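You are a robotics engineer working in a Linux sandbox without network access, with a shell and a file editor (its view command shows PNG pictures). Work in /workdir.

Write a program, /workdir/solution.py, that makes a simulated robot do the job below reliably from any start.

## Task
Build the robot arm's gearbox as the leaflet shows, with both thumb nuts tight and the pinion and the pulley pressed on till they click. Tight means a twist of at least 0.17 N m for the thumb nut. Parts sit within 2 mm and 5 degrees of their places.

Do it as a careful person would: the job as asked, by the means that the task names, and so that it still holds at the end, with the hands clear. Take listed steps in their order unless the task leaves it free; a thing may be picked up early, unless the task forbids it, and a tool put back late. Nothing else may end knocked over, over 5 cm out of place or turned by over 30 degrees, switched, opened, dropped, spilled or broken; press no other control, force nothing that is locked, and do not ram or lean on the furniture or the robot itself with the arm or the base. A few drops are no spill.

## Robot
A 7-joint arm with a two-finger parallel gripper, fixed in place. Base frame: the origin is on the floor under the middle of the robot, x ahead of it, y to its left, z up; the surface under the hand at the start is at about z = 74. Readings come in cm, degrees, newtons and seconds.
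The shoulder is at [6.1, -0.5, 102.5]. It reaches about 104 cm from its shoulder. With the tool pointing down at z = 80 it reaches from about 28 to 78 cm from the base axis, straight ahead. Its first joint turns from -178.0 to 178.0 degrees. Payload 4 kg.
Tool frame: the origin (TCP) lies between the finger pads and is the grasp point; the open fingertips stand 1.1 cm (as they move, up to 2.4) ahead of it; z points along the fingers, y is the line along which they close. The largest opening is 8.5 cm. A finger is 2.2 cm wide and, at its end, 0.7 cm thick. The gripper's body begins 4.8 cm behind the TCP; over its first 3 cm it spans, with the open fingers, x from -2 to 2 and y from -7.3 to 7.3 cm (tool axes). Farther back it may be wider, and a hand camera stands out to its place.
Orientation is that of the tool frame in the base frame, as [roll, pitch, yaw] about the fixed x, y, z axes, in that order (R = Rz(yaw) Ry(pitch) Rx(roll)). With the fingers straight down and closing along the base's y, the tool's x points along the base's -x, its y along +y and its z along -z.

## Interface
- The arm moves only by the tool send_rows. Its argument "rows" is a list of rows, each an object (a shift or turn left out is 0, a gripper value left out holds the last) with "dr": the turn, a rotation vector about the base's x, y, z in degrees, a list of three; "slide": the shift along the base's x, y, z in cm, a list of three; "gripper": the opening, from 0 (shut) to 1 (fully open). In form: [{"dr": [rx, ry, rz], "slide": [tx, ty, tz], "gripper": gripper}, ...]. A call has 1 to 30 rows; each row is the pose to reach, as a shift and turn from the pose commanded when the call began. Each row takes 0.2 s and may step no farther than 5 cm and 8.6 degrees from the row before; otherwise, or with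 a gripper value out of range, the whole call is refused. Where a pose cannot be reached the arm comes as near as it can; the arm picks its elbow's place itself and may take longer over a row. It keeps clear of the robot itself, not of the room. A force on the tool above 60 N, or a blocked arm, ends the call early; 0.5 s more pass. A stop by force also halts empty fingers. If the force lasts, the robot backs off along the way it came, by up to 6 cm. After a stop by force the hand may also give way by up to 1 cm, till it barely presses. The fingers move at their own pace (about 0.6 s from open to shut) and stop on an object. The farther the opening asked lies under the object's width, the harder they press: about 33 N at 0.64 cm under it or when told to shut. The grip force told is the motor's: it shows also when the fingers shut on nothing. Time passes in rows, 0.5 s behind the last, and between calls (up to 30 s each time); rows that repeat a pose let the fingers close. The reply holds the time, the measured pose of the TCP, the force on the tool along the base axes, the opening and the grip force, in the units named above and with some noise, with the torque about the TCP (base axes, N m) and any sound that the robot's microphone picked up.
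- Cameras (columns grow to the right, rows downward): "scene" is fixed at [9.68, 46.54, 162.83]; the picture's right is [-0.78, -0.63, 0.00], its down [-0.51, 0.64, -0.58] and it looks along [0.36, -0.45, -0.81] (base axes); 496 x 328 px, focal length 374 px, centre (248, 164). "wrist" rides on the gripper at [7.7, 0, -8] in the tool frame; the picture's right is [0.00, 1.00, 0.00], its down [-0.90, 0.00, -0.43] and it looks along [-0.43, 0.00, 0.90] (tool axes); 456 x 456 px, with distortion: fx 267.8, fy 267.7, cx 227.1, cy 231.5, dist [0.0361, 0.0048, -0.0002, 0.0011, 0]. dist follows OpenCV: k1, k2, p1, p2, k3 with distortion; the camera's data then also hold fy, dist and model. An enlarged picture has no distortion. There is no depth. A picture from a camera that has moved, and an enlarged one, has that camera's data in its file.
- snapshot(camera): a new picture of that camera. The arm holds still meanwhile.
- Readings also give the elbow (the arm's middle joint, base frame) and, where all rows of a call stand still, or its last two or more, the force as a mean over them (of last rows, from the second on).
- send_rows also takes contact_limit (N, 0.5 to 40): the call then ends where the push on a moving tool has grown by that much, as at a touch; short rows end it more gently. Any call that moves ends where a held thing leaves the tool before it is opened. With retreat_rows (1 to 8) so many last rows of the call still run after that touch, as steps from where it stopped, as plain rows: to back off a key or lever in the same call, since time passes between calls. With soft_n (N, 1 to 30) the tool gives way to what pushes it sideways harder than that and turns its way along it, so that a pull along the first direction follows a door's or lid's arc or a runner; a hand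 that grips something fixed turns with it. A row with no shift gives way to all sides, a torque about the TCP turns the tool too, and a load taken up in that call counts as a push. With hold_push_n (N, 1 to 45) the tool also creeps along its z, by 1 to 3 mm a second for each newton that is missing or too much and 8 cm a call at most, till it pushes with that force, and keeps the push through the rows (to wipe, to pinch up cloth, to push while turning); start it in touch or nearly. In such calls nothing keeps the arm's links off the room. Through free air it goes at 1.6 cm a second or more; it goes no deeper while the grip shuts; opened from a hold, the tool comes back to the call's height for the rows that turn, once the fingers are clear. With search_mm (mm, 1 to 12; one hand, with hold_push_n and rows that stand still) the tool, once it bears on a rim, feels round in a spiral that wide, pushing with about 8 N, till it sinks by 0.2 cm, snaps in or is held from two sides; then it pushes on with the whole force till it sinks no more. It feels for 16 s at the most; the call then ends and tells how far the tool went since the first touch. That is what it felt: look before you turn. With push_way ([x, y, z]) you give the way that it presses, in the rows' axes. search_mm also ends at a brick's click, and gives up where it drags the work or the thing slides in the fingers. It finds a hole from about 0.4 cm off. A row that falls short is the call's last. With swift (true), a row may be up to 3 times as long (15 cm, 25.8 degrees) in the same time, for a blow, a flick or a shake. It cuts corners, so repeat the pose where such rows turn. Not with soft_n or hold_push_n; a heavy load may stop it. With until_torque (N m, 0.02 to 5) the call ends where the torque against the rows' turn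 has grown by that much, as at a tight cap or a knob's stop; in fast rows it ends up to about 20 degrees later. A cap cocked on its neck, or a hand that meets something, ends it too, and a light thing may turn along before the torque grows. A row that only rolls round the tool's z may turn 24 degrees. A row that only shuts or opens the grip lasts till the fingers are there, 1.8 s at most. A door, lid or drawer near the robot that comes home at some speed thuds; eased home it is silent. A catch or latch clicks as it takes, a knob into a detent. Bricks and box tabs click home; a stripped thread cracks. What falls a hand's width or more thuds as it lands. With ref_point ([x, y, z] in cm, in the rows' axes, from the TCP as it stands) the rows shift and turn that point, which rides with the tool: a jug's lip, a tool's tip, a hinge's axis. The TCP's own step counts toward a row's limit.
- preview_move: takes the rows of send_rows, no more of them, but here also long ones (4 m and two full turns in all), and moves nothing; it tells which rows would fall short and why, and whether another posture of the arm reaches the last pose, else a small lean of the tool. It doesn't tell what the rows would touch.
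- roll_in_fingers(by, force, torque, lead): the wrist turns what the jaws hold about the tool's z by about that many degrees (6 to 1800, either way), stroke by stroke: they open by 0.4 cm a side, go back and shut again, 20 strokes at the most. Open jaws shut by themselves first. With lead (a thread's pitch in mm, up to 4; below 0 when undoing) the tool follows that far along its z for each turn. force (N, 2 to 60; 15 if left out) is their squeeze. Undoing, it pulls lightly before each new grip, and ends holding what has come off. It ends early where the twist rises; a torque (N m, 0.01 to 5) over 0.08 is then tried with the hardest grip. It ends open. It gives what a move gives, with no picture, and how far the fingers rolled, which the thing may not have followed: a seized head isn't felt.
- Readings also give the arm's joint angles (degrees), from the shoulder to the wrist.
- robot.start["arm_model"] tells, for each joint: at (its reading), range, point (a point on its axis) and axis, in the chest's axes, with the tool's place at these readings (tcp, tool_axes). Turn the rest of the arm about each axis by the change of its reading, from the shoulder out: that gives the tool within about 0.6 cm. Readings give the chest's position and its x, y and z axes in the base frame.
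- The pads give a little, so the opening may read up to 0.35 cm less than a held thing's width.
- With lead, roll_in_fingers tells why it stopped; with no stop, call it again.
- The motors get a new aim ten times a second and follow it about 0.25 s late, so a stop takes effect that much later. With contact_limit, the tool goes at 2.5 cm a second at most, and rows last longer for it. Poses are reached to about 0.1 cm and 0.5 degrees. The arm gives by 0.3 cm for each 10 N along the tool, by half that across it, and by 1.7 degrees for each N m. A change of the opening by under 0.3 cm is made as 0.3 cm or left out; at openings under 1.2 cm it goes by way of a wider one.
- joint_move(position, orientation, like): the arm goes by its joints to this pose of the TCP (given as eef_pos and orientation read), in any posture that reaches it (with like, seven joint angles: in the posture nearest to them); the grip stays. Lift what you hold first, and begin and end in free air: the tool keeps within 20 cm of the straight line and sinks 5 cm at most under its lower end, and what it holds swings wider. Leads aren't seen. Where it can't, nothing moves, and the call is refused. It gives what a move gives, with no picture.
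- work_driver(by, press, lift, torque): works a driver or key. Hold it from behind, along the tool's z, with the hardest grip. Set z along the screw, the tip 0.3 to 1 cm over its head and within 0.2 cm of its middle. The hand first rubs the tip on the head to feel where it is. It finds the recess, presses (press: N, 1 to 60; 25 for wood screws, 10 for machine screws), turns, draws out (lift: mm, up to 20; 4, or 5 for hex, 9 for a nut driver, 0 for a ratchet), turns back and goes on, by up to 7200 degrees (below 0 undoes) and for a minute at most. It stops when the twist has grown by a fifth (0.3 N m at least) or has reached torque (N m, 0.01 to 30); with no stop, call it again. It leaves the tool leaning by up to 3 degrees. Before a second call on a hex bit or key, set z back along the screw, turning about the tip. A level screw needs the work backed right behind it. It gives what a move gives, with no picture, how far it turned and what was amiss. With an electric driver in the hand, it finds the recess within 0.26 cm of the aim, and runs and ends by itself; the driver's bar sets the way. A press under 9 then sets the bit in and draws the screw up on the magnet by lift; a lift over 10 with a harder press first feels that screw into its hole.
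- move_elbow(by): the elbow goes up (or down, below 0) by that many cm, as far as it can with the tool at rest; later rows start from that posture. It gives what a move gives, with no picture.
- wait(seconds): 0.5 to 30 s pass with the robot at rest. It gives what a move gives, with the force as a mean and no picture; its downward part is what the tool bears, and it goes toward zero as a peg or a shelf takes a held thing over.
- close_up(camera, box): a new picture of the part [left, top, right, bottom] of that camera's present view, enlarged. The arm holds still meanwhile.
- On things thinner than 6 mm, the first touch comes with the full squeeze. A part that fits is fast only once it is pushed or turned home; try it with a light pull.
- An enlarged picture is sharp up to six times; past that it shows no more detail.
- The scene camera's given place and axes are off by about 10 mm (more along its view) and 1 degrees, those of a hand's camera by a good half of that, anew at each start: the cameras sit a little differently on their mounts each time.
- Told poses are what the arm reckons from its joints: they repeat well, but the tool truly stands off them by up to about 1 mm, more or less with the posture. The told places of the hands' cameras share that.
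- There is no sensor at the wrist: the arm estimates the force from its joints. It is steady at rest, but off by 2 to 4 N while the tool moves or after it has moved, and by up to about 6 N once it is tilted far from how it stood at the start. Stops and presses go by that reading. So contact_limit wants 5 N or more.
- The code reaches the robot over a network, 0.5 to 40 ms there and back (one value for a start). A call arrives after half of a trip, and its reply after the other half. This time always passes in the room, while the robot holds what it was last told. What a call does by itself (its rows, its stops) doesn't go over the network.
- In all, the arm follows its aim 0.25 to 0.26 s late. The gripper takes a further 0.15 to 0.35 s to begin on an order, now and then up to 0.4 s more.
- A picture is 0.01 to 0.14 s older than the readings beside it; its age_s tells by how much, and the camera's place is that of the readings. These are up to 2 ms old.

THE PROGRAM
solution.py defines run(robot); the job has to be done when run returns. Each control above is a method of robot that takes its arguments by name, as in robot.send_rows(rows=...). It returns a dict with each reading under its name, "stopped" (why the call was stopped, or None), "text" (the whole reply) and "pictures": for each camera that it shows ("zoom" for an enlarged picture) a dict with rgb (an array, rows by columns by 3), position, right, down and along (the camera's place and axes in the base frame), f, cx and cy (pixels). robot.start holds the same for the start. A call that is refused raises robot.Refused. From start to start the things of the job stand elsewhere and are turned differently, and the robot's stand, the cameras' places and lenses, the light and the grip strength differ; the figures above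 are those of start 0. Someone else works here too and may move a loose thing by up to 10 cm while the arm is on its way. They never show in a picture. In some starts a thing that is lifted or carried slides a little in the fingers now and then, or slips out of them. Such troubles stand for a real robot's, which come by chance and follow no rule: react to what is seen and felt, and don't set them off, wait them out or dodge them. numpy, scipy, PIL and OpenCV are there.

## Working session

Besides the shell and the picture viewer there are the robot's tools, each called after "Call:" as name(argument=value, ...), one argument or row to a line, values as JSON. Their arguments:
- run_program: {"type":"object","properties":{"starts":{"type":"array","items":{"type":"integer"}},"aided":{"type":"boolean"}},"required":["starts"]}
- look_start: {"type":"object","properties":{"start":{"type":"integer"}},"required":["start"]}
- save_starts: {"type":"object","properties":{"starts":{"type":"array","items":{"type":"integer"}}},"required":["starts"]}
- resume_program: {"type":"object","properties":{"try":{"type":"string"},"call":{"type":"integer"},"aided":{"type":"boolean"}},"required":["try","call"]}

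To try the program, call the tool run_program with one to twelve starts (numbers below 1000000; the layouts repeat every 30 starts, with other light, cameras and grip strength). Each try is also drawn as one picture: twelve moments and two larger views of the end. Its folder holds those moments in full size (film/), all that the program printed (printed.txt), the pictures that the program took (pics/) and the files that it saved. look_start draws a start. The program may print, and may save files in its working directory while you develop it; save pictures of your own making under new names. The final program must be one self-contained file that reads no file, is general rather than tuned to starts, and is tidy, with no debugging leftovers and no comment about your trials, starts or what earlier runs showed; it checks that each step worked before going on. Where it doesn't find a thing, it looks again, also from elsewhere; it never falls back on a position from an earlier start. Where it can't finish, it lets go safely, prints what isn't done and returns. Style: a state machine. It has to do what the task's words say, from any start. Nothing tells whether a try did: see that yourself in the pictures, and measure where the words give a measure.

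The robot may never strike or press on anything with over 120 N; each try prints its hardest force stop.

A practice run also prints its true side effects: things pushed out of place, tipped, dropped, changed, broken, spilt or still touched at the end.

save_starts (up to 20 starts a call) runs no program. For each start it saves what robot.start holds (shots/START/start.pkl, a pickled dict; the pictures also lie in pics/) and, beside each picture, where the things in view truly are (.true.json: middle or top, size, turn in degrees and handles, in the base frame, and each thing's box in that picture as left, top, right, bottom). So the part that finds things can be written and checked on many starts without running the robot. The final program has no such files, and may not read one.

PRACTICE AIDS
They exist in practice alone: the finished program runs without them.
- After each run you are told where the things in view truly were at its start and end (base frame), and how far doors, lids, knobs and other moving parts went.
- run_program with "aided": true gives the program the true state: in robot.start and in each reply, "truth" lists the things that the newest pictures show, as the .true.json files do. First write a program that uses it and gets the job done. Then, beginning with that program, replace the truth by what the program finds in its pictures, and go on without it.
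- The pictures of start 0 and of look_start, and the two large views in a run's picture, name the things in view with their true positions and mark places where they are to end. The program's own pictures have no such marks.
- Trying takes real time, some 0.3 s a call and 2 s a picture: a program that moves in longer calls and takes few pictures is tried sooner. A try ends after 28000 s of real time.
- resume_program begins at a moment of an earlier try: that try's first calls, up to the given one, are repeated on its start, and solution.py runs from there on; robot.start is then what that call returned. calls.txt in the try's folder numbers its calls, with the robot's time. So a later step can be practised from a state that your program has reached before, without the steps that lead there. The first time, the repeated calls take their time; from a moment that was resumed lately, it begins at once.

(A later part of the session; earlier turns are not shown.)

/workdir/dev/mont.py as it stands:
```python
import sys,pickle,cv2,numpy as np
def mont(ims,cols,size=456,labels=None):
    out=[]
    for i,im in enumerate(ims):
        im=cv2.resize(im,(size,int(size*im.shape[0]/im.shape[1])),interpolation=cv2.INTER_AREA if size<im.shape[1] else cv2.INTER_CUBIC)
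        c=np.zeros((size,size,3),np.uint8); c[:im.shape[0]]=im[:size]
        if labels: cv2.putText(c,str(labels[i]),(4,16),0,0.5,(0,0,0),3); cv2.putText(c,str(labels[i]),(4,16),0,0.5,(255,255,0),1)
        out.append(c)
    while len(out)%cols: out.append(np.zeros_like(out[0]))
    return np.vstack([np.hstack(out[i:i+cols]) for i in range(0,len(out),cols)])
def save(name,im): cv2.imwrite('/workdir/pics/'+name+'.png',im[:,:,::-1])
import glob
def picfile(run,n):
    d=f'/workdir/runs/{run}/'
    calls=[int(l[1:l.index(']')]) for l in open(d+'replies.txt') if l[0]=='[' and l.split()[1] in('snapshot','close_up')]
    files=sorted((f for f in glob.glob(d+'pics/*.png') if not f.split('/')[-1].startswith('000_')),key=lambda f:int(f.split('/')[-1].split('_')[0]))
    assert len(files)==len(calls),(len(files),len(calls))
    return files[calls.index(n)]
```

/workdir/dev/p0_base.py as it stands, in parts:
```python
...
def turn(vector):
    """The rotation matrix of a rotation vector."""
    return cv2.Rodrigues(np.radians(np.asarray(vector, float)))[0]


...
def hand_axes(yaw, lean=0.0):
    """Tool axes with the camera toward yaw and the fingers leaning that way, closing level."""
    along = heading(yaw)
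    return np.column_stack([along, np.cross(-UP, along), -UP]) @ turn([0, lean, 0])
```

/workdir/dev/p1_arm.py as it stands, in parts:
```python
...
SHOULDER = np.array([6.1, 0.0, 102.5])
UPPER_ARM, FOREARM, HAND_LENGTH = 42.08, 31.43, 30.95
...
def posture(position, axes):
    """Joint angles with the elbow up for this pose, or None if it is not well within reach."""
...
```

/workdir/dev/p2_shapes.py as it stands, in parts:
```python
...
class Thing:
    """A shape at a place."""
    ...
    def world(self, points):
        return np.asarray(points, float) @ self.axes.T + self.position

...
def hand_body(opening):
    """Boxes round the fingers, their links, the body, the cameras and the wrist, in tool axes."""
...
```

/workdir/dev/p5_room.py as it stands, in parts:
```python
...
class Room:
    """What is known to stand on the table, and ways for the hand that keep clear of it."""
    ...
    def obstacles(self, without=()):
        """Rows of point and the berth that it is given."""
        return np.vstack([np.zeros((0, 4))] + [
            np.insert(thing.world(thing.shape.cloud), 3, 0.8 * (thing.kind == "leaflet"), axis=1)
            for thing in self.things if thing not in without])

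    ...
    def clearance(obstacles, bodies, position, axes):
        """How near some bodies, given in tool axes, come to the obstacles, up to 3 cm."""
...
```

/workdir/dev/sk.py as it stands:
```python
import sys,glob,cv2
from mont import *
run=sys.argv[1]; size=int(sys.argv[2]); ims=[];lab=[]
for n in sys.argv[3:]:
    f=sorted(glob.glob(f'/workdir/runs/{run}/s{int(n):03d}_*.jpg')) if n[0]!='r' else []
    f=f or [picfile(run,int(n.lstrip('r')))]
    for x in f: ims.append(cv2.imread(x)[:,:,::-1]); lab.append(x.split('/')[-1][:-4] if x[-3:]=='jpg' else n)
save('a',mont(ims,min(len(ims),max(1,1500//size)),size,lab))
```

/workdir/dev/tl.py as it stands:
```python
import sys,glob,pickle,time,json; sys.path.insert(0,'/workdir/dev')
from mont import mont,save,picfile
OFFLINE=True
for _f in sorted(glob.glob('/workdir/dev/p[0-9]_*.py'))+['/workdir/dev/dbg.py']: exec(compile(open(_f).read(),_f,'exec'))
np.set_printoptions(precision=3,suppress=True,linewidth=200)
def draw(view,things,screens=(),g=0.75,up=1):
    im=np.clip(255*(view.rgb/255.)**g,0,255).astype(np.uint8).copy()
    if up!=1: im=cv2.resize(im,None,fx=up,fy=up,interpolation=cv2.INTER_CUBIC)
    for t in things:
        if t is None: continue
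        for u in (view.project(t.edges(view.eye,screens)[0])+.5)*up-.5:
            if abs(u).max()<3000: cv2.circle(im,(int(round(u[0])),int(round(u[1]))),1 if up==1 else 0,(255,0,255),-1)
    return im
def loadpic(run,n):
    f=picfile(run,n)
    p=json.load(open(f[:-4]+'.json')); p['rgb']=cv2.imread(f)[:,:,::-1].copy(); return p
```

Call:
run_program(
  starts=[1,2,3,4,5,6,7,15],
  aided=true,
)

```text
start 1: the program ran to its end; ended at 1026 s after 513 calls; force stops 0; side effects: none; picture: runs/015_start1/film.png
truly, at the start (base frame, cm): gearbox frame middle [52.5, -2.0, 80.0], turned -90.0 degrees; steel axle middle [53.8, -19.6, 77.3], turned -66.0 degrees; steel axle middle [55.7, -23.6, 77.3], turned -66.0 degrees; steel axle middle [57.5, -27.6, 77.3], turned -66.0 degrees; double gear middle [78.4, 30.4, 75.1], turned 153.0 degrees; double gear middle [66.3, 21.9, 75.1], turned 78.0 degrees; output gear middle [64.0, 11.2, 76.0], turned 1.0 degrees; short spacer middle [38.3, 3.7, 74.6], turned -10.0 degrees; short spacer middle [38.0, -35.6, 74.6], turned 131.0 degrees; long spacer middle [35.1, -21.4, 75.2], turned 65.0 degrees; pillar middle [66.3, -28.8, 75.8], turned 47.0 degrees; pillar middle [56.2, -38.2, 75.8], turned 94.0 degrees; gearbox bridge middle [68.7, -3.5, 74.5], turned -66.0 degrees; ball bearing middle [74.9, 22.8, 74.5], turned 7.0 degrees; motor pinion middle [38.1, -2.4, 74.7], turned 22.0 degrees; thumb nut middle [62.8, -36.3, 74.7], turned -165.0 degrees
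truly, at the end (base frame, cm): gearbox frame middle [52.4, -2.0, 80.0], turned -89.0 degrees; steel axle middle [52.4, 0.2, 81.9], turned -135.0 degrees; steel axle middle [52.5, -3.2, 81.9], turned -125.0 degrees; double gear middle [52.5, -3.2, 82.6], turned 59.0 degrees; double gear middle [52.4, 0.2, 81.4], turned -13.0 degrees; output gear middle [52.5, -6.6, 84.7], turned -91.0 degrees; pillar middle [52.6, -11.2, 82.0], turned 45.0 degrees; gearbox bridge middle [52.5, -2.0, 84.4], turned -89.0 degrees; ball bearing middle [52.5, -6.6, 84.9], turned 147.0 degrees; thumb nut middle [52.6, -11.2, 85.6], turned 123.0 degrees; thumb nut middle [52.3, 7.2, 85.6], turned -114.0 degrees; belt pulley middle [33.2, 10.3, 74.7], turned 127.0 degrees; axle rack middle [55.7, -23.6, 74.9], turned -66.0 degrees
gear on axle 1: the fingers missed the double gear
bearing: the bearing is not at its place
bearing: the bearing is nowhere to be seen
bearing: the bearing is nowhere to be seen
Not done: bearing, pulley

start 2: the program ran to its end; ended at 1091 s after 492 calls; force stops 0; side effects: none; picture: runs/015_start2/film.png
truly, at the start (base frame, cm): gearbox frame middle [43.4, 35.0, 80.0], turned 172.0 degrees; steel axle middle [48.4, 15.4, 77.3], turned -79.0 degrees; steel axle middle [49.3, 11.1, 77.3], turned -79.0 degrees; steel axle middle [50.2, 6.8, 77.3], turned -79.0 degrees; double gear middle [73.1, 38.5, 75.1], turned 7.0 degrees; double gear middle [51.9, 54.3, 75.1], turned -137.0 degrees; output gear middle [45.9, 24.1, 76.0], turned 59.0 degrees; short spacer middle [37.0, 25.0, 74.6], turned 87.0 degrees; long spacer middle [30.7, 11.3, 75.2], turned 55.0 degrees; pillar middle [63.3, 20.7, 75.8], turned -13.0 degrees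; pillar middle [59.6, 27.6, 75.8], turned 85.0 degrees; gearbox bridge middle [65.3, 35.8, 74.5], turned -89.0 degrees; ball bearing middle [41.2, 49.7, 74.5], turned -25.0 degrees; motor pinion middle [55.8, 63.3, 74.7], turned 25.0 degrees; thumb nut middle [63.3, 4.8, 74.7], turned -57.0 degrees; thumb nut middle [58.8, 5.8, 74.7], turned 64.0 degrees
truly, at the end (base frame, cm): gearbox frame middle [43.4, 34.5, 80.0], turned 172.0 degrees; steel axle middle [45.6, 34.2, 81.9], turned -147.0 degrees; steel axle middle [42.2, 34.7, 81.9], turned -154.0 degrees; double gear middle [42.3, 34.7, 82.6], turned -12.0 degrees; double gear middle [45.6, 34.2, 81.4], turned 174.0 degrees; output gear middle [38.9, 35.1, 84.7], turned 26.0 degrees; pillar middle [34.3, 35.8, 82.0], turned -43.0 degrees; gearbox bridge middle [43.4, 34.5, 84.4], turned 172.0 degrees; ball bearing middle [38.9, 35.1, 84.9], turned 105.0 degrees; thumb nut middle [34.3, 35.8, 85.6], turned -86.0 degrees; thumb nut middle [52.6, 33.3, 85.6], turned 29.0 degrees; belt pulley middle [38.9, 35.1, 86.3], turned -120.0 degrees; axle rack middle [49.3, 11.1, 74.9], turned -79.0 degrees
spacer on axle 1: the short spacer is not where it was
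bearing: the hand was stopped on its way
bearing: the hand was stopped on its way
The gearbox is built.

start 3: the program ran to its end; ended at 475 s after 307 calls; force stops 0; side effects: none; picture: runs/015_start3/film.png
truly, at the start (base frame, cm): gearbox frame middle [57.5, 13.0, 80.0], turned -90.0 degrees; steel axle middle [48.2, 6.9, 77.3], turned -126.0 degrees; steel axle middle [45.5, 3.4, 77.3], turned -126.0 degrees; steel axle middle [42.9, -0.2, 77.3], turned -126.0 degrees; double gear middle [48.3, 32.3, 75.1], turned 177.0 degrees; double gear middle [79.5, 43.2, 75.1], turned -178.0 degrees; output gear middle [63.8, 34.7, 76.0], turned -100.0 degrees; short spacer middle [73.0, -10.4, 74.6], turned -85.0 degrees; short spacer middle [44.6, -6.7, 74.6], turned -41.0 degrees; long spacer middle [47.4, -13.6, 75.2], turned -46.0 degrees; pillar middle [67.0, 16.1, 75.8], turned -99.0 degrees; pillar middle [60.7, -8.0, 75.8], turned -93.0 degrees; gearbox bridge middle [77.1, 25.5, 74.5], turned 93.0 degrees; ball bearing middle [37.9, 31.1, 74.5], turned 65.0 degrees; motor pinion middle [47.3, 14.6, 74.7], turned 113.0 degrees; thumb nut middle [70.5, 0.7, 74.7], turned -13.0 degrees
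truly, at the end (base frame, cm): gearbox frame middle [57.4, 13.0, 80.0], turned -90.0 degrees; steel axle middle [57.5, 15.2, 81.9], turned -45.0 degrees; steel axle middle [57.4, 11.8, 81.9], turned -65.0 degrees; double gear middle [57.5, 15.2, 81.4], turned -135.0 degrees; double gear middle [57.4, 11.8, 82.6], turned -86.0 degrees; output gear middle [57.4, 8.4, 84.7], turned -48.0 degrees; short spacer middle [57.5, 15.2, 83.2], turned 14.0 degrees; pillar middle [57.5, 22.2, 82.0], turned -20.0 degrees; pillar middle [57.3, 3.8, 82.0], turned 7.0 degrees; gearbox bridge middle [77.1, 25.5, 74.5], turned 93.0 degrees; ball bearing middle [37.9, 31.1, 74.5], turned 65.0 degrees; motor pinion middle [57.5, 18.6, 81.0], turned -162.0 degrees; thumb nut middle [70.5, 0.7, 74.7], turned -13.0 degrees; thumb nut middle [76.9, 5.7, 74.7], turned -41.0 degrees; belt pulley middle [48.7, 43.6, 74.7], turned -86.0 degrees; axle rack middle [45.6, 3.4, 74.9], turned -126.0 degrees
bridge: the hand has no way to its place
bridge: the hand has no way to its place
bridge: the hand has no way to its place
bridge: the hand has no way to its place
bridge: the hand has no way to its place
bridge: the hand has no way to its place
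bridge: the hand has no way to its place
bridge: the hand has no way to its place
bridge: the hand has no way to its place
bridge: the hand has no way to its place
bridge: the hand has no way to its place
Not done: bridge, thumb nut 1, thumb nut 2, bearing, pulley

start 4: the program ran to its end; ended at 982 s after 445 calls; force stops 0; side effects: none; picture: runs/015_start4/film.png
truly, at the start (base frame, cm): gearbox frame middle [56.9, 3.8, 80.0], turned -2.0 degrees; steel axle middle [61.8, -4.1, 77.3], turned -90.0 degrees; steel axle middle [61.8, -8.5, 77.3], turned -90.0 degrees; steel axle middle [61.9, -12.9, 77.3], turned -90.0 degrees; double gear middle [48.7, 20.7, 75.1], turned -61.0 degrees; double gear middle [53.9, 31.3, 75.1], turned -106.0 degrees; output gear middle [59.5, 40.8, 76.0], turned 156.0 degrees; short spacer middle [66.3, 15.7, 74.6], turned 30.0 degrees; short spacer middle [71.7, -24.7, 74.6], turned 134.0 degrees; long spacer middle [70.9, -32.4, 75.2], turned 149.0 degrees; pillar middle [49.4, -15.5, 75.8], turned 142.0 degrees; pillar middle [51.1, -6.7, 75.8], turned -53.0 degrees; gearbox bridge middle [72.6, 6.6, 74.5], turned -91.0 degrees; ball bearing middle [60.7, 14.3, 74.5], turned 26.0 degrees; motor pinion middle [84.9, 28.6, 74.7], turned -69.0 degrees; thumb nut middle [46.8, -4.4, 74.7], turned -162.0 degrees
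truly, at the end (base frame, cm): gearbox frame middle [56.9, 3.8, 80.0], turned -2.0 degrees; steel axle middle [54.7, 3.9, 81.9], turned -40.0 degrees; steel axle middle [58.1, 3.8, 81.9], turned -41.0 degrees; double gear middle [54.7, 3.8, 81.4], turned -77.0 degrees; double gear middle [58.1, 3.7, 82.6], turned -150.0 degrees; output gear middle [61.5, 3.6, 84.7], turned 121.0 degrees; pillar middle [66.1, 3.5, 82.0], turned 160.0 degrees; pillar middle [47.7, 4.1, 82.0], turned -46.0 degrees; gearbox bridge middle [56.9, 3.8, 84.4], turned -2.0 degrees; ball bearing middle [61.5, 3.6, 84.9], turned -14.0 degrees; motor pinion middle [51.3, 4.0, 81.0], turned -74.0 degrees; thumb nut middle [47.7, 4.1, 85.6], turned -112.0 degrees; thumb nut middle [66.1, 3.5, 85.6], turned 28.0 degrees; belt pulley middle [61.5, 3.6, 86.3], turned -65.0 degrees; axle rack middle [61.8, -8.5, 74.9], turned -89.0 degrees
pinion: the fingers missed the pinion
The gearbox is built.

start 5: the program ran to its end; ended at 962 s after 411 calls; force stops 0; side effects: none; picture: runs/015_start5/film.png
truly, at the start (base frame, cm): gearbox frame middle [48.0, 20.6, 80.0], turned 159.0 degrees; steel axle middle [54.2, 1.2, 77.3], turned -83.0 degrees; steel axle middle [54.7, -3.2, 77.3], turned -83.0 degrees; steel axle middle [55.2, -7.6, 77.3], turned -83.0 degrees; double gear middle [41.4, 34.4, 75.1], turned 20.0 degrees; double gear middle [63.3, 41.1, 75.1], turned -81.0 degrees; output gear middle [42.7, 57.0, 76.0], turned 149.0 degrees; short spacer middle [49.3, 32.3, 74.6], turned -152.0 degrees; short spacer middle [62.6, -19.8, 74.6], turned -86.0 degrees; long spacer middle [45.6, -8.3, 75.2], turned 22.0 degrees; pillar middle [69.3, 33.6, 75.8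], turned -178.0 degrees; pillar middle [70.0, 1.4, 75.8], turned -172.0 degrees; gearbox bridge middle [71.9, 15.0, 74.5], turned -92.0 degrees; ball bearing middle [60.1, 55.9, 74.5], turned 36.0 degrees; motor pinion middle [53.6, 37.0, 74.7], turned -64.0 degrees; thumb nut middle [64.9, 5.2, 74.7], turned 91.0 degrees
truly, at the end (base frame, cm): gearbox frame middle [48.0, 20.5, 80.0], turned 159.0 degrees; steel axle middle [50.0, 19.7, 81.9], turned -64.0 degrees; steel axle middle [46.9, 21.0, 81.9], turned -60.0 degrees; double gear middle [50.0, 19.7, 81.4], turned -49.0 degrees; double gear middle [46.9, 21.0, 82.6], turned -133.0 degrees; output gear middle [43.7, 22.2, 84.7], turned 72.0 degrees; pillar middle [56.6, 17.2, 82.0], turned 131.0 degrees; pillar middle [39.4, 23.8, 82.0], turned 107.0 degrees; gearbox bridge middle [48.0, 20.6, 84.4], turned 159.0 degrees; ball bearing middle [43.7, 22.2, 84.9], turned -21.0 degrees; motor pinion middle [53.2, 18.5, 81.0], turned -129.0 degrees; thumb nut middle [39.4, 23.8, 85.6], turned 49.0 degrees; thumb nut middle [56.6, 17.2, 85.6], turned 100.0 degrees; belt pulley middle [43.7, 22.2, 86.3], turned -96.0 degrees; axle rack middle [54.7, -3.2, 74.9], turned -83.0 degrees
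The gearbox is built.

start 6: the program ran to its end; ended at 202 s after 215 calls; force stops 0; side effects: none; picture: runs/015_start6/film.png
truly, at the start (base frame, cm): gearbox frame middle [45.9, 18.4, 80.0], turned -89.0 degrees; steel axle middle [56.4, 7.5, 77.3], turned -72.0 degrees; steel axle middle [57.7, 3.3, 77.3], turned -72.0 degrees; steel axle middle [59.1, -0.9, 77.3], turned -72.0 degrees; double gear middle [44.2, 38.2, 75.1], turned -172.0 degrees; double gear middle [58.6, 27.8, 75.1], turned -16.0 degrees; output gear middle [50.7, 48.3, 76.0], turned 150.0 degrees; short spacer middle [53.3, 16.4, 74.6], turned 124.0 degrees; short spacer middle [58.5, 21.2, 74.6], turned 82.0 degrees; long spacer middle [60.9, -8.6, 75.2], turned -110.0 degrees; pillar middle [68.9, 3.9, 75.8], turned 64.0 degrees; pillar middle [64.5, -16.7, 75.8], turned -50.0 degrees; gearbox bridge middle [66.0, 18.0, 74.5], turned -90.0 degrees; ball bearing middle [73.0, 15.1, 74.5], turned -70.0 degrees; motor pinion middle [73.7, 31.5, 74.7], turned -78.0 degrees; thumb nut middle [66.1, 35.6, 74.7], turned 16.0 degrees
truly, at the end (base frame, cm): gearbox frame middle [45.9, 18.4, 80.0], turned -89.0 degrees; steel axle middle [56.4, 7.5, 77.3], turned -72.0 degrees; steel axle middle [57.7, 3.3, 77.3], turned -72.0 degrees; steel axle middle [59.1, -0.9, 77.3], turned -72.0 degrees; double gear middle [44.2, 38.2, 75.1], turned -172.0 degrees; double gear middle [58.6, 27.8, 75.1], turned -16.0 degrees; output gear middle [50.7, 48.3, 76.0], turned 150.0 degrees; short spacer middle [53.3, 16.4, 74.6], turned 124.0 degrees; short spacer middle [58.5, 21.2, 74.6], turned 82.0 degrees; long spacer middle [60.9, -8.6, 75.2], turned -110.0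 degrees; pillar middle [68.9, 3.9, 75.8], turned 64.0 degrees; pillar middle [64.5, -16.7, 75.8], turned -50.0 degrees; gearbox bridge middle [66.0, 18.0, 74.5], turned -90.0 degrees; ball bearing middle [73.0, 15.1, 74.5], turned -70.0 degrees; motor pinion middle [60.8, 31.0, 75.1], turned 116.0 degrees; thumb nut middle [66.1, 35.6, 74.7], turned 16.0 degrees
pinion: the hand was stopped on its way
pinion: the pinion is nowhere to be seen
pinion: the pinion is nowhere to be seen
Not done: pinion, axle 1, axle 2, axle 3, gear on axle 1, spacer on axle 2, spacer on axle 3, gear on axle 2, spacer on axle 1, output gear, pillar 1, pillar 2, bridge, thumb nut 1, thumb nut 2, bearing, pulley

start 7: the program ran to its end; ended at 978 s after 403 calls; force stops 0; side effects: none; picture: runs/015_start7/film.png
truly, at the start (base frame, cm): gearbox frame middle [52.5, 8.0, 80.0], turned -90.0 degrees; steel axle middle [48.2, -9.6, 77.3], turned -96.0 degrees; steel axle middle [47.8, -14.0, 77.3], turned -96.0 degrees; steel axle middle [47.3, -18.4, 77.3], turned -96.0 degrees; double gear middle [34.6, 25.5, 75.1], turned -73.0 degrees; double gear middle [57.9, 25.9, 75.1], turned -134.0 degrees; output gear middle [64.0, 39.6, 76.0], turned -95.0 degrees; short spacer middle [62.1, -13.7, 74.6], turned 163.0 degrees; short spacer middle [60.2, -2.1, 74.6], turned -99.0 degrees; long spacer middle [73.2, -12.8, 75.2], turned -115.0 degrees; pillar middle [61.1, 8.8, 75.8], turned 135.0 degrees; pillar middle [37.6, 8.7, 75.8], turned -6.0 degrees; gearbox bridge middle [69.2, 3.2, 74.5], turned -85.0 degrees; ball bearing middle [68.5, 26.2, 74.5], turned -50.0 degrees; motor pinion middle [44.1, 20.9, 74.7], turned -83.0 degrees; thumb nut middle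 [57.5, -12.3, 74.7], turned 12.0 degrees
truly, at the end (base frame, cm): gearbox frame middle [52.6, 7.9, 80.0], turned -90.0 degrees; steel axle middle [52.6, 10.1, 81.9], turned 45.0 degrees; steel axle middle [52.5, 6.7, 81.9], turned 43.0 degrees; double gear middle [52.5, 6.7, 82.6], turned -19.0 degrees; double gear middle [52.6, 10.1, 81.4], turned -89.0 degrees; output gear middle [52.5, 3.3, 84.7], turned -28.0 degrees; pillar middle [52.6, -1.2, 82.0], turned -116.0 degrees; gearbox bridge middle [52.5, 7.9, 84.4], turned -90.0 degrees; ball bearing middle [52.5, 3.3, 84.9], turned -15.0 degrees; thumb nut middle [52.6, -1.3, 85.6], turned -80.0 degrees; thumb nut middle [52.5, 17.1, 85.6], turned 115.0 degrees; belt pulley middle [52.5, 3.3, 86.3], turned 58.0 degrees; axle rack middle [47.8, -14.0, 74.9], turned -96.0 degrees
The gearbox is built.

start 15: the program ran to its end; ended at 1027 s after 504 calls; force stops 0; side effects: none; picture: runs/015_start15/film.png
truly, at the start (base frame, cm): gearbox frame middle [45.3, 8.4, 80.0], turned -166.0 degrees; steel axle middle [64.0, -3.5, 77.3], turned -101.0 degrees; steel axle middle [63.1, -7.8, 77.3], turned -101.0 degrees; steel axle middle [62.3, -12.1, 77.3], turned -101.0 degrees; double gear middle [47.7, 34.0, 75.1], turned -165.0 degrees; double gear middle [87.2, 36.3, 75.1], turned -5.0 degrees; output gear middle [66.5, 37.1, 76.0], turned -105.0 degrees; short spacer middle [50.4, 19.9, 74.6], turned 94.0 degrees; short spacer middle [54.9, -11.1, 74.6], turned -26.0 degrees; long spacer middle [41.9, -11.9, 75.2], turned -44.0 degrees; pillar middle [69.2, -5.9, 75.8], turned 28.0 degrees; pillar middle [47.2, -19.9, 75.8], turned 82.0 degrees; gearbox bridge middle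 [69.8, 14.7, 74.5], turned -94.0 degrees; ball bearing middle [60.0, 5.0, 74.5], turned -3.0 degrees; motor pinion middle [71.7, 43.5, 74.7], turned -25.0 degrees; thumb nut middle [72.3, -15.0, 74.7], turned 168.0 degrees
truly, at the end (base frame, cm): gearbox frame middle [45.1, 8.6, 80.0], turned -167.0 degrees; steel axle middle [47.3, 9.1, 81.9], turned -119.0 degrees; steel axle middle [43.9, 8.3, 81.9], turned -129.0 degrees; double gear middle [47.3, 9.1, 81.4], turned 149.0 degrees; double gear middle [43.9, 8.3, 82.6], turned 47.0 degrees; output gear middle [40.6, 7.5, 84.7], turned -121.0 degrees; pillar middle [54.0, 10.7, 82.0], turned 70.0 degrees; pillar middle [36.2, 6.5, 82.0], turned 123.0 degrees; gearbox bridge middle [45.1, 8.6, 84.4], turned -167.0 degrees; ball bearing middle [40.6, 7.6, 84.9], turned 21.0 degrees; motor pinion middle [50.6, 9.9, 81.0], turned -61.0 degrees; thumb nut middle [54.1, 10.7, 85.6], turned -44.0 degrees; thumb nut middle [36.1, 6.5, 85.6], turned -74.0 degrees; belt pulley middle [56.3, 32.6, 74.7], turned 97.0 degrees; axle rack middle [63.1, -7.8, 74.9], turned -101.0 degrees
bearing: the bearing is not at its place
bearing: the bearing is nowhere to be seen
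bearing: the bearing is nowhere to be seen
Not done: bearing, pulley
```

```bash
cd /workdir/runs; for r in 015_*; do echo "== $r"; grep -E "TROUBLE|SLID|askew" $r/log.txt | cut -c1-260 | awk '!s[$0]++' | head -14; done
```

```text
== 015_start1
[141] TROUBLE the fingers missed the double gear None T [([78.4, 30.4, 75.1], 0), ([71.6, 28.7, 75.1], 0)]
[398] TROUBLE the bearing is not at its place None T [([52.5, -6.6, 84.9], 0, [4.6, 0.0, 10.9])]
[458] TROUBLE the bearing is nowhere to be seen None T [([52.5, -6.6, 84.9], 0, [4.6, 0.0, 10.9])]
[512] TROUBLE the bearing is nowhere to be seen None T [([52.5, -6.6, 84.9], 0, [4.6, 0.0, 10.9])]
== 015_start15
[410] TROUBLE the bearing is not at its place None T [([40.6, 7.6, 84.9], 0, [4.6, -0.0, 10.9])]
[459] TROUBLE the bearing is nowhere to be seen None T [([40.6, 7.6, 84.9], 0, [4.6, -0.0, 10.9])]
[503] TROUBLE the bearing is nowhere to be seen None T [([40.6, 7.6, 84.9], 0, [4.6, -0.0, 10.9])]
== 015_start2
[248] TROUBLE the short spacer is not where it was None T [([42.2, 35.2, 80.9], 0, [1.2, -0.0, 6.9]), ([73.2, 16.3, 74.6], 0)]
[405] TROUBLE the hand was stopped on its way stopped in row 11: the held thing left the tool; the commanded pose is now the measured one T [([33.2, 51.2, 75.4], 36)]
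[417] TROUBLE the hand was stopped on its way stopped in row 10: the held thing left the tool; the commanded pose is now the measured one T [([37.9, 41.0, 75.2], 25, [6.4, -5.7, 1.2])]
[443] SLID [37.65 35.28 87.82] T [([37.7, 35.3, 88.3], 0, [5.8, 0.0, 14.3])]
== 015_start3
[223] SLID [57.43  9.96 88.33] T [([57.4, 15.2, 81.4], 0, [-2.3, -0.1, 7.4]), ([57.4, 10.0, 89.4], 0, [2.9, -0.0, 15.4])]
[306] TROUBLE the hand has no way to its place None T [([77.1, 25.5, 74.5], 0)]
== 015_start4
[76] TROUBLE the fingers missed the pinion None T [([79.0, 26.4, 74.7], 0)]
== 015_start5
== 015_start6
[74] TROUBLE the hand was stopped on its way stopped in row 10: the held thing left the tool; the commanded pose is now the measured one T [([58.2, 38.2, 75.3], 79)]
[153] TROUBLE the pinion is nowhere to be seen None T [([60.8, 31.0, 75.1], 90)]
[214] TROUBLE the pinion is nowhere to be seen None T [([60.8, 31.0, 75.1], 90)]
== 015_start7
```

```bash
cd /workdir/runs; for r in 015_start2 015_start5; do echo "== $r"; sed -n '/-- insert thumb nut 1/,$p' $r/log.txt | grep -v -E "\] (--|box|peg|look|load|grip)" | cut -c1-330 ; done | head -70
```

```text
== 015_start2
[360] insert [-0.03  0.05  0.92] [ 0.5 -0.4 -0.4] True
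[361] search [52.5  33.33 88.27] F [7.6 4.4 7.4] M [0.11, 0.05, 0.0] w 2.16 ['the tool went since the first touch: [0.0, -0.21, -0.07]']
[361]     [ 0.01 -0.24  0.42]
[364] roll [52.5  33.22 87.3 ] F [-0.1 -1.  -0.6] M [0.27, 0.01, 0.17] w 3.17 ['fingers rolled: 870.0', 'strokes: 6']
[364]     [ 0.12 -0.39 -0.49]
[366] roll [52.56 33.21 87.66] F [ 0.3  0.1 -0.8] M [0.04, -0.03, 0.03] w 3.20 ['fingers rolled: 900.0', 'strokes: 6']
[366]     [ 0.18 -0.4  -0.13]
[368] roll [52.56 33.31 87.83] F [ 0.7 -0.4 -1. ] M [0.07, 0.04, 0.16] w 3.20 ['fingers rolled: 395.0', 'strokes: 5', 'stopped: the twist at the wrist rose to the torque asked for']
[368]     [ 0.18 -0.3   0.04]
[372] fits [(np.float64(-0.02), np.float64(0.49)), (np.float64(-0.04), np.float64(0.35))]
[372] check -0.02 1.44 0.49 0.82 T [([63.3, 4.8, 74.7], 0)]
[386] insert [-0.03  0.01  0.48] [ 0.6 -0.7  2.5] False
[389] roll [34.28 35.73 88.13] F [ 0.9 -0.2 -1. ] M [0.23, 0.15, 0.02] w 3.24 ['fingers rolled: 870.0', 'strokes: 6']
[389]     [ 0.02 -0.12  0.31]
[391] roll [34.24 35.75 87.85] F [ 1.3  0.1 -0.8] M [0.02, 0.08, 0.2] w 3.20 ['fingers rolled: 900.0', 'strokes: 6']
[391]     [-0.02 -0.1   0.03]
[393] roll [34.32 35.78 87.8 ] F [ 0.7 -0.7 -0.4] M [0.28, -0.02, 0.08] w 3.20 ['fingers rolled: 373.0', 'strokes: 5', 'stopped: the twist at the wrist rose to the torque asked for']
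[393]     [ 0.06 -0.07 -0.02]
[397] fits [(np.float64(-0.01), np.float64(0.48)), (np.float64(0.04), np.float64(0.33))]
[397] check -0.01 0.44 0.48 0.79 T [([34.3, 35.8, 85.6], 0, [9.3, 0.1, 11.6])]
[405] TROUBLE the hand was stopped on its way stopped in row 11: the held thing left the tool; the commanded pose is now the measured one T [([33.2, 51.2, 75.4], 36)]
[409] identify [31.28 52.16 75.  ] [('bearing', 0.99), ('pillar', 0.35)]
[417] TROUBLE the hand was stopped on its way stopped in row 10: the held thing left the tool; the commanded pose is now the measured one T [([37.9, 41.0, 75.2], 25, [6.4, -5.7, 1.2])]
[421] identify [38.31 41.51 75.  ] [('bearing', 0.79), ('pillar', 0.59)]
[443] SLID [37.65 35.28 87.82] T [([37.7, 35.3, 88.3], 0, [5.8, 0.0, 14.3])]
[448] insert [-0.04 -0.01 -0.07] [-0.3 -1.3  3.4] False
[452] fits [(np.float64(-0.06), np.float64(0.83)), (np.float64(0.19), np.float64(0.49))]
[452] check -0.06 0.44 0.83 0.90 T [([38.9, 35.1, 84.9], 0, [4.6, 0.0, 10.9])]
[479] insert [0.   0.02 0.17] [ 0.5 -1.7  1.9] True
[480] search [39.01 35.14 88.28] F [-4.2 -1.7  7. ] M [-0.19, 0.22, 0.06] w 3.35 ['the tool went since the first touch: [0.13, -0.01, 0.0]']
[480]     [0.12 0.02 0.14]
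[481] push [39.04 35.14 88.26] F [-5.7 -4.6 17.3] M [-0.15, 0.11, 0.05] w 3.35 []
[481]     [0.17 0.02 0.12]
[487] press [38.79 35.2  89.41] F [-2.8 -4.2 25.1] M [-0.16, 0.3, 0.19] w 0.00 []
[487]     [0.04 0.04 0.09]
[488] press [38.8  35.18 89.31] F [-5.3 -6.7 35.9] M [-0.12, 0.39, 0.21] w 0.00 ['heard: snap']
[488]     [ 0.05  0.02 -0.01]
[491] fits [(np.float64(0.06), np.float64(0.7)), (np.float64(0.06), np.float64(0.7))]
[491] check 0.06 0.18 0.70 1.00 T []
== 015_start5
[317] insert [-0.05 -0.    0.54] [-0.1  0.9 -0.2] True
[320] roll [56.54 17.17 88.12] F [ 0.1  0.9 -1.4] M [-0.2, 0.3, 0.03] w 3.20 ['fingers rolled: 880.0', 'strokes: 6']
[320]     [ 0.07 -0.05  0.39]
[322] roll [56.55 17.18 87.96] F [ 1.8  2.1 -0.2] M [-0.52, 0.38, 0.02] w 3.20 ['fingers rolled: 900.0', 'strokes: 6']
[322]     [ 0.08 -0.04  0.23]
[324] roll [56.54 17.18 87.82] F [ 1.1  0.8 -1.6] M [-0.06, 0.37, 0.17] w 3.20 ['fingers rolled: 373.0', 'strokes: 5', 'stopped: the twist at the wrist rose to the torque asked for']
[324]     [ 0.07 -0.04  0.09]
[328] fits [(np.float64(0.02), np.float64(0.46)), (np.float64(0.02), np.float64(0.36))]
[328] check 0.02 0.89 0.46 0.77 T [([64.9, 5.2, 74.7], 0)]
[342] insert [-0.04 -0.02  0.56] [-1.6  0.3 -0.2] True
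[345] roll [39.41 23.85 88.06] F [ 0.5 -0.5 -1.8] M [-0.01, 0.4, 0.08] w 3.23 ['fingers rolled: 880.0', 'strokes: 6']
[345]     [0.04 0.01 0.35]
[347] roll [39.4  23.84 87.79] F [0.2 0.  0.6] M [-0.08, 0.26, -0.02] w 3.20 ['fingers rolled: 900.0', 'strokes: 6']
[347]     [0.03 0.   0.08]
[349] roll [39.46 23.78 87.75] F [ 0.8  1.4 -0.6] M [-0.32, 0.3, 0.04] w 3.20 ['fingers rolled: 373.0', 'strokes: 5', 'stopped: the twist at the wrist rose to the torque asked for']
[349]     [ 0.09 -0.06  0.04]
[353] fits [(np.float64(-0.02), np.float64(0.45)), (np.float64(0.01), np.float64(0.43))]
[353] check -0.02 0.58 0.45 0.76 T [([39.4, 23.8, 85.6], 0, [9.3, 0.0, 11.6])]
[380] insert [-0.01  0.04  0.02] [0.2 1.1 0.4] True
[384] fits [(np.float64(-0.07), np.float64(0.82)), (np.float64(0.22), np.float64(0.29))]
[384] check -0.07 0.13 0.82 0.61 T [([43.7, 22.2, 84.9], 0, [4.7, -0.1, 10.9])]
[398] insert [0.02 0.03 0.15] [-0.2  1.3 -0.4] True
[399] search [43.52 22.15 88.29] F [4.4 1.1 7.1] M [-0.24, 0.53, -0.06] w 3.37 ['the tool went since the first touch: [-0.23, -0.05, -0.01]']
[399]     [-0.14  0.02  0.13]
[400] push [43.52 22.18 88.27] F [ 3.   0.4 17.3] M [-0.25, 0.52, -0.07] w 3.37 []
[400]     [-0.15  0.06  0.11]
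[406] press [43.83 22.25 89.43] F [-1.4  0.4 24.7] M [-0.47, 0.38, -0.13] w 0.00 []
[406]     [0.18 0.08 0.16]
[407] press [43.82 22.23 89.3 ] F [-4.  -1.  34.9] M [-0.48, 0.43, -0.2] w 0.00 ['heard: snap']
```

```bash
cd /workdir/runs; sed -n '/check thumb nut 2/,/check bearing/p' 015_start2/log.txt | cut -c1-250; echo; sed -n '/STOCK/,/TROUBLE the pinion is/p' 015_start6/log.txt | cut -c1-250 | head -22; grep -h -E "\] (press|push) " 015*/log.txt | cut -c1-20,40-200 | grep -E "snap|click"; grep -E "^\[(7[2-5])\]" -A1 015_start6/replies.txt | cut -c1-420
```

```text
[395] -- check thumb nut 2
[397] box [ 0.03  0.04 -0.  ] 0.14 0.68
[397] fits [(np.float64(-0.01), np.float64(0.48)), (np.float64(0.04), np.float64(0.33))]
[397] check -0.01 0.44 0.48 0.79 T [([34.3, 35.8, 85.6], 0, [9.3, 0.1, 11.6])]
[397] -- fetch bearing
[399] look [-0.06 -0.09  0.03] 0.85 1.07 lean -0.10
[399] -- pick bearing
[403] grip 3.46 [-0.1  -0.02  2.83] 0.84
[404] -- aim bearing
[405] TROUBLE the hand was stopped on its way stopped in row 11: the held thing left the tool; the commanded pose is now the measured one T [([33.2, 51.2, 75.4], 36)]
[405] -- recover bearing
[406] -- search bearing
[409] identify [31.28 52.16 75.  ] [('bearing', 0.99), ('pillar', 0.35)]
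[409] -- fetch bearing
[411] look [ 0.01 -0.04  0.05] 0.85 1.06 lean -0.10
[411] -- pick bearing
[415] grip 3.49 [-0.08 -0.02  2.84] 0.84
[416] -- aim bearing
[417] TROUBLE the hand was stopped on its way stopped in row 10: the held thing left the tool; the commanded pose is now the measured one T [([37.9, 41.0, 75.2], 25, [6.4, -5.7, 1.2])]
[417] -- recover bearing
[418] -- search bearing
[421] identify [38.31 41.51 75.  ] [('bearing', 0.79), ('pillar', 0.59)]
[421] -- fetch bearing
[423] look [-0.01 -0.04  0.05] 0.82 1.02 lean -22.10
[423] -- pick bearing
[427] grip 3.46 [ 0.83 -0.02  2.93] 0.81
[428] -- aim bearing
[428] -- set_down bearing
[430] load [ 0.83 -0.02  2.93] 0.81 firm [ 0. -0.  0.] 0.86 sunk [ 0. -0.  0.] 0.86
[434] -- fetch bearing
[436] look [ 0.06 -0.02  0.02] 0.85 1.06 lean -0.20
[436] -- pick bearing
[440] grip 3.46 [-0.16 -0.01  2.81] 0.83
[441] -- aim bearing
[443] load [-0.16 -0.01  2.81] 0.83 firm [-0.   -0.   -0.04] 0.19 sunk [-0.   -0.   -0.17] 0.83
[443] SLID [37.65 35.28 87.82] T [([37.7, 35.3, 88.3], 0, [5.8, 0.0, 14.3])]
[444] box [ 0.01  0.01 -0.  ] 0.21 0.53
[444] peg [-0.04  0.02  0.  ] 0.41
[444] -- insert bearing
[448] insert [-0.04 -0.01 -0.07] [-0.3 -1.3  3.4] False
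[450] -- check bearing

[66] STOCK [('leaflet', [76.9, 17.5]), ('frame', [45.9, 18.5]), ('bridge', [66.0, 18.1]), ('rack', [57.7, 3.4]), ('axle', [59.0, -0.8]), ('axle', [57.7, 3.4]), ('axle', [56.4, 7.6]), ('pillar', [64.4, -16.6]), ('pillar', [68.8, 4.0]), ('long spacer',
[66] -- fetch pinion
[68] look [ 0.03 -0.03  0.01] 0.50 1.10 lean 39.80
[68] -- pick pinion
[72] grip 2.24 [-0.98  0.1   3.01] 0.46
[73] -- aim pinion
[73] -- set_down pinion
[74] TROUBLE the hand was stopped on its way stopped in row 10: the held thing left the tool; the commanded pose is now the measured one T [([58.2, 38.2, 75.3], 79)]
[74] -- recover pinion
[75] -- search pinion
[78] identify [52.06 66.85 75.  ] [('pillar', 0.36), ('bearing', 0.28)]
[79] identify [60.77 31.13 75.  ] [('bearing', -0.07), ('pinion', -0.16)]
[82] identify [51.89 66.96 75.  ] [('pillar', 0.34), ('bearing', 0.31)]
[83] identify [60.87 31.03 75.  ] [('output gear', -0.14), ('bearing', -0.19)]
[86] identify [60.79 31.13 75.  ] [('bearing', 0.02), ('output gear', -0.23)]
[89] identify [ 52.43 -42.32  75.  ] [('thumb nut', 0.24), ('bearing', 0.06)]
[90] identify [50.91 19.67 75.  ] [('thumb nut', 0.28), ('bearing', 0.19)]
[91] identify [41.24 18.63 75.  ] [('thumb nut', 0.29), ('bearing', 0.22)]
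[94] identify [60.97 31.29 75.  ] [('output gear', 0.21), ('pinion', 0.16)]
[95] identify [46.32 33.08 75.  ] [('thumb nut', 0.31), ('pillar', 0.2)]
[96] identify [41.2  20.14 75.  ] [('thumb nut', 0.23), ('bearing', 0.21)]
[99] identify [60.96 31.17 75.  ] [('output gear', -0.14), ('pinion', -0.17)]
[104] press [50.8    -3.3 34.8] M [-0.01, 0.4, 0.07] w 0.00 ['heard: snap']
[100] press [48.9  3 -6.7 25.5] M [-0.15, 0.11, 0.19] w 0.00 ['heard: snap']
[488] press [38.8  3 -6.7 35.9] M [-0.12, 0.39, 0.21] w 0.00 ['heard: snap']
[87] press [57.62 18-1.8 24.6] M [-0.23, 0.16, 0.08] w 0.00 ['heard: snap']
[115] press [51.38   -2.4 25.9] M [0.16, 0.32, 0.01] w 0.00 ['heard: snap']
[441] press [61.64   -1.9 25.4] M [0.15, 0.42, 0.07] w 0.00 ['heard: snap']
[407] press [43.82 2 -1.  34.9] M [-0.48, 0.43, -0.2] w 0.00 ['heard: snap']
[82] push [52.51 13.0.  17. ] M [-0.3, 0.35, 0.15] w 2.28 ['heard: snap']
[399] press [52.85    0.1 34. ] M [-0.14, 0.38, 0.13] w 0.00 ['heard: snap']
[72] close_up {'camera': 'wrist', 'box': [184.94965792816592, 238.4955305942603, 280.69097096190285, 334.2368436279972]}
    4.77 times; it has an f, cx and cy of its own
[73] send_rows {'rows': (3, {'slide': [0.0, 0.0, 3.0], 'dr': [0.0, 0.0, 0.0]})}
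    clock: 95.0 | eef_pos: [72.58, 31.54, 79.9] | orientation: [-179.9, -40.0, -4.5] | force: [1.5, 0.9, -0.4] | moment: [0.04, 0.1, -0.13] | width: 2.24 | finger_force: 61.5 | joint angles: [45.2, 57.2, 18.8, 79.1, 36.0, 18.0, -75.3] | joints allow a turn about the tool's z of: [180.0, -270.0]
[74] send_rows {'rows': (23, {'slide': [-30.09, 21.16, -0.91], 'dr': [-0.1, 0.1, 100.38]})}
    clock: 97.6 | eef_pos: [62.29, 41.68, 91.07] | orientation: [179.4, -40.2, 33.5] | force: [0.0, 0.0, 1.0] | moment: [-0.02, 0.12, -0.02] | width: 0.0 | finger_force: 48.1 | joint angles: [33.0, 39.2, -7.9, 91.8, 42.9, 12.0, -43.3] | joints allow a turn about the tool's z of: [230.0, -240.0] | heard: thud | stopped in row 10: the held thing left the tool; the commanded pose is now the measured one
[75] send_rows {'rows': (1, {'gripper': 0.43})}
    clock: 98.7 | eef_pos: [62.3, 41.7, 91.09] | orientation: [179.4, -40.2, 33.5] | force: [0.1, 0.4, 1.9] | mean force: [0.04, 0.36, 2.07] | moment: [-0.1, 0.21, -0.04] | width: 3.7 | finger_force: 0.1 | joint angles: [32.9, 39.3, -8.1, 91.8, 42.8, 12.0, -43.2] | joints allow a turn about the tool's z of: [230.0, -240.0]
```

```bash
cd /workdir/runs; grep -h -E "\] insert" 015*/log.txt | wc -l; for r in 015_*; do awk -v r=$r '/-- insert/{s=$0} /\] search/{print r, s, prev; print "     ", $0} /\] insert/{prev=$0}' $r/log.txt | cut -c1-210 | sed -e 's/M \[[^]]*\]//' -e "s/the tool went since the first touch//" ; done | head -90
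```

```text
112
015_start1 [73] -- insert pinion [77] insert [ 0.02 -0.03  1.13] [0.2 0.8 0.2] True
      [78] search [52.25  3.58 83.03] F [ 1.3  0.5 -2.4]  w 2.24 [': [-0.25, 0.02, -0.1]', 'heard: snap', 'stopped in row 10: it sank and bears again, or i
015_start15 [91] -- insert pinion [95] insert [0.01 0.05 0.17] [1.1 0.4 2.2] True
      [96] search [50.68  9.8  83.18] F [-0.3  0.2  3.1]  w 2.28 [': [-0.12, -0.02, 0.02]', 'stopped in row 10: it sank and bears again, or is held from t
015_start15 [294] -- insert pillar 1 [298] insert [-0.02  0.02  4.5 ] [ 1.  -0.3  2.3] True
      [299] search [53.98 10.58 84.11] F [1.2 1.2 1.4]  w 1.68 [': [-0.16, -0.04, -0.01]', 'stopped in row 10: it sank and bears again, or is held from tw
015_start2 [113] -- insert axle 1 [117] insert [-0.06  0.05  0.97] [0.3 0.2 0.9] True
      [118] search [45.37 34.6  84.19] F [ 0.6  1.1 -0.4]  w 0.79 [': [-0.14, -0.16, 0.0]', 'stopped in row 10: it sank and bears again, or is held from t
015_start2 [300] -- insert pillar 1 [304] insert [-0.01 -0.    5.6 ] [ 0.1  0.  -0.1] True
      [305] search [52.33 33.55 84.25] F [ 0.1  0.7 -0.1]  w 1.69 [': [-0.12, -0.27, 0.0]', 'stopped in row 10: it sank and bears again, or is held from t
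015_start2 [356] -- insert thumb nut 1 [360] insert [-0.03  0.05  0.92] [ 0.5 -0.4 -0.4] True
      [361] search [52.5  33.33 88.27] F [7.6 4.4 7.4]  w 2.16 [': [0.0, -0.21, -0.07]']
015_start2 [475] -- insert pulley [479] insert [0.   0.02 0.17] [ 0.5 -1.7  1.9] True
      [480] search [39.01 35.14 88.28] F [-4.2 -1.7  7. ]  w 3.35 [': [0.13, -0.01, 0.0]']
015_start3 [136] -- insert axle 3 [140] insert [-0.03  0.01  1.  ] [-1.3  0.6  0. ] True
      [141] search [57.29  8.23 84.19] F [ 0.9 -0.8  1. ]  w 0.79 [': [-0.26, -0.08, 0.0]', 'stopped in row 10: it sank and bears again, or is held from tw
015_start4 [311] -- insert pillar 2 [315] insert [ 0.01 -0.03  5.64] [-0.2 -2.7 -1. ] True
      [316] search [66.1   3.48 84.19] F [-1.5 -2.  -2.1]  w 1.69 [': [-0.04, -0.02, -5.74]', 'stopped in row 10: it sank and bears again, or is held from
015_start5 [74] -- insert pinion [78] insert [-0.02  0.03  1.12] [ 0.4  0.1 -1.1] True
      [79] search [53.09 18.47 82.98] F [-0.6 -0.9  0.5]  w 2.28 [': [-0.13, -0.13, -0.11]', 'heard: snap', 'stopped in row 10: it sank and bears again, or
015_start5 [257] -- insert pillar 1 [261] insert [-0.03  0.01  4.5 ] [-0.4  1.1 -0.9] True
      [262] search [56.54 17.21 84.24] F [-1.3  1.7 -0.7]  w 1.68 [': [-0.02, 0.01, -4.6]', 'stopped in row 10: it sank and bears again, or is held from 
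015_start5 [394] -- insert pulley [398] insert [0.02 0.03 0.15] [-0.2  1.3 -0.4] True
      [399] search [43.52 22.15 88.29] F [4.4 1.1 7.1]  w 3.37 [': [-0.23, -0.05, -0.01]']
015_start7 [76] -- insert pinion [80] insert [ 0.04 -0.    1.16] [1.2 2.1 0.6] True
      [81] search [52.51 13.5  83.14] F [0.3 1.  2.4]  w 2.28 [': [0.0, -0.07, -1.05]', 'stopped in row 10: it sank and bears again, or is held from two s
015_start7 [386] -- insert pulley [390] insert [0.08 0.05 0.24] [ 0.7  1.1 -0.3] True
      [391] search [52.32  3.33 88.34] F [3.1 3.3 0.4]  w 3.33 [': [-0.29, -0.11, 0.06]', 'stopped in row 10: it sank and bears again, or is held from two
```

```bash
cd /workdir/runs; grep -h -E "\] (leaflet|bridge \[)" 015*/log.txt | cut -c1-100; cd ../dev; python sk.py 015_start3 500 r3 r13 r11 
```

```text
[33] leaflet 89 [77.33 -1.02 74.  ] -90.47 30.32
[33] bridge [68.71 -3.42 74.  ] -65.63 0.72
[33] leaflet 65 [76.19  4.61 74.  ] -87.49 30.36
[33] bridge [69.82 14.71 74.  ] -93.94 0.51
[33] leaflet 113 [77.34 19.62 74.  ] -89.94 30.04
[33] bridge [65.37 35.95 74.  ] -89.14 0.73
[33] leaflet 63 [82.76  9.25 74.  ] -92.45 30.55
[33] bridge [77.21 25.59 74.  ] 93.15 0.74
[33] leaflet 72 [85.3  -4.12 74.  ] -83.25 30.91
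[33] bridge [72.58  6.62 74.  ] -91.30 0.76
[33] leaflet 79 [81.73 19.94 74.  ] -89.28 31.21
[33] bridge [71.99 14.97 74.  ] -91.77 0.65
[33] leaflet 76 [76.93 17.47 74.  ] -89.96 29.96
[33] bridge [65.98 18.1  74.  ] -90.04 0.77
[33] leaflet 84 [74.92 18.68 74.  ] -89.68 30.36
[33] bridge [69.24  3.23 74.  ] -85.33 0.78
```

```bash
cd /workdir/dev; cat > t5.py <<'E'
from tl import *
def sheet(pos,yaw,tilt): return Thing('leaflet',pos,turn([0,0,yaw])@turn([-tilt,0,0]))
room=Room(); part=Thing('bridge',[77.21,25.59,74],turn([0,0,93.15])); room.things=[sheet([82.76,9.25,74],-92.45,30.55),part]
ob=room.obstacles([part]); b=[hand_body(6.2)]
for off in (0,-3,-6):
  for yaw in (93.15,-86.85):
    for lean in (-40,-28,-16,0,16,28,40,50,60):
        axes=hand_axes(yaw,lean); pos=part.world([off,0,0.8])-axes[:,2]*2.1
        L=np.linalg.norm(pos-HAND_LENGTH*axes[:,2]-SHOULDER)
        if L<75: print(off,yaw,lean,round(L,1),posture(pos,axes),round(room.clearance(ob,b,pos,axes),2))
E
python t5.py; grep -h -E "\] look " ../runs/015*/log.txt | awk '{print $NF}' | awk '{printf "%d\n",($1<0?$1-0.5:$1+0.5)}' | sort -n | uniq -c | tr '\n' ';'; grep -h -A12 "fetch bridge" ../runs/015_start[245]/log.txt | grep -E "look|grip|load"
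```

```text
0 93.15 16 73.6 None 0.9
0 93.15 28 72.7 None 0.77
0 93.15 40 72.4 None 0.12
0 93.15 50 72.8 None -0.41
0 93.15 60 73.6 None -0.8
0 -86.85 -40 72.4 None 0.12
0 -86.85 -28 72.7 None 0.77
0 -86.85 -16 73.6 None 0.9
-3 93.15 0 75.0 None 0.78
-3 93.15 16 73.1 None 0.64
-3 93.15 28 72.5 None 0.51
-3 93.15 40 72.5 None -0.09
-3 93.15 50 73.0 None -0.68
-3 93.15 60 73.9 None -0.8
-3 -86.85 -40 72.5 None -0.09
-3 -86.85 -28 72.5 None 0.51
-3 -86.85 -16 73.1 None 0.64
-3 -86.85 0 75.0 None 0.78
-6 93.15 0 74.3 None 0.54
-6 93.15 16 72.8 None 0.35
-6 93.15 28 72.4 None 0.26
-6 93.15 40 72.7 None -0.23
-6 93.15 50 73.3 None -0.68
-6 93.15 60 74.4 None -0.8
-6 -86.85 -40 72.7 None -0.23
-6 -86.85 -28 72.4 None 0.26
-6 -86.85 -16 72.8 None 0.35
-6 -86.85 0 74.3 None 0.54
      1 -22;      1 -16;      5 -8;    110 0;      1 8;      5 16;      1 22;      2 28;      1 34;      2 40;[330] look [-0.04 -0.13  0.02] 0.66 0.94 lean 0.00
[334] grip 4.79 [-0.06 -0.03  2.33] 0.67
[337] load [-0.06 -0.03  2.33] 0.67 firm [-0.   -0.01 -0.  ] 0.64 sunk [-0.06  0.   -0.05] 0.56
[322] look [-0.06 -0.03 -0.  ] 0.74 1.05 lean 33.90
[326] grip 4.79 [-0.79  0.02  2.58] 0.78
[330] load [-0.79  0.02  2.58] 0.78 firm [-0.  0. -0.] 0.79 sunk [-0.  0. -0.] 0.79
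[336] look [-0.1  -0.03 -0.05] 0.81 1.16 lean 0.00
[340] grip 4.79 [0.   0.02 2.31] 0.81
[343] load [0.   0.02 2.31] 0.81 firm [-0. -0.  0.] 0.80 sunk [-0. -0.  0.] 0.80
[287] look [-0.11 -0.07 -0.04] 0.70 1.00 lean -0.10
[291] grip 4.79 [-0.04 -0.02  2.42] 0.71
[294] load [-0.04 -0.02  2.42] 0.71 firm [-0.   -0.01  0.01] 0.64 sunk [-0.   -0.01  0.01] 0.64
```

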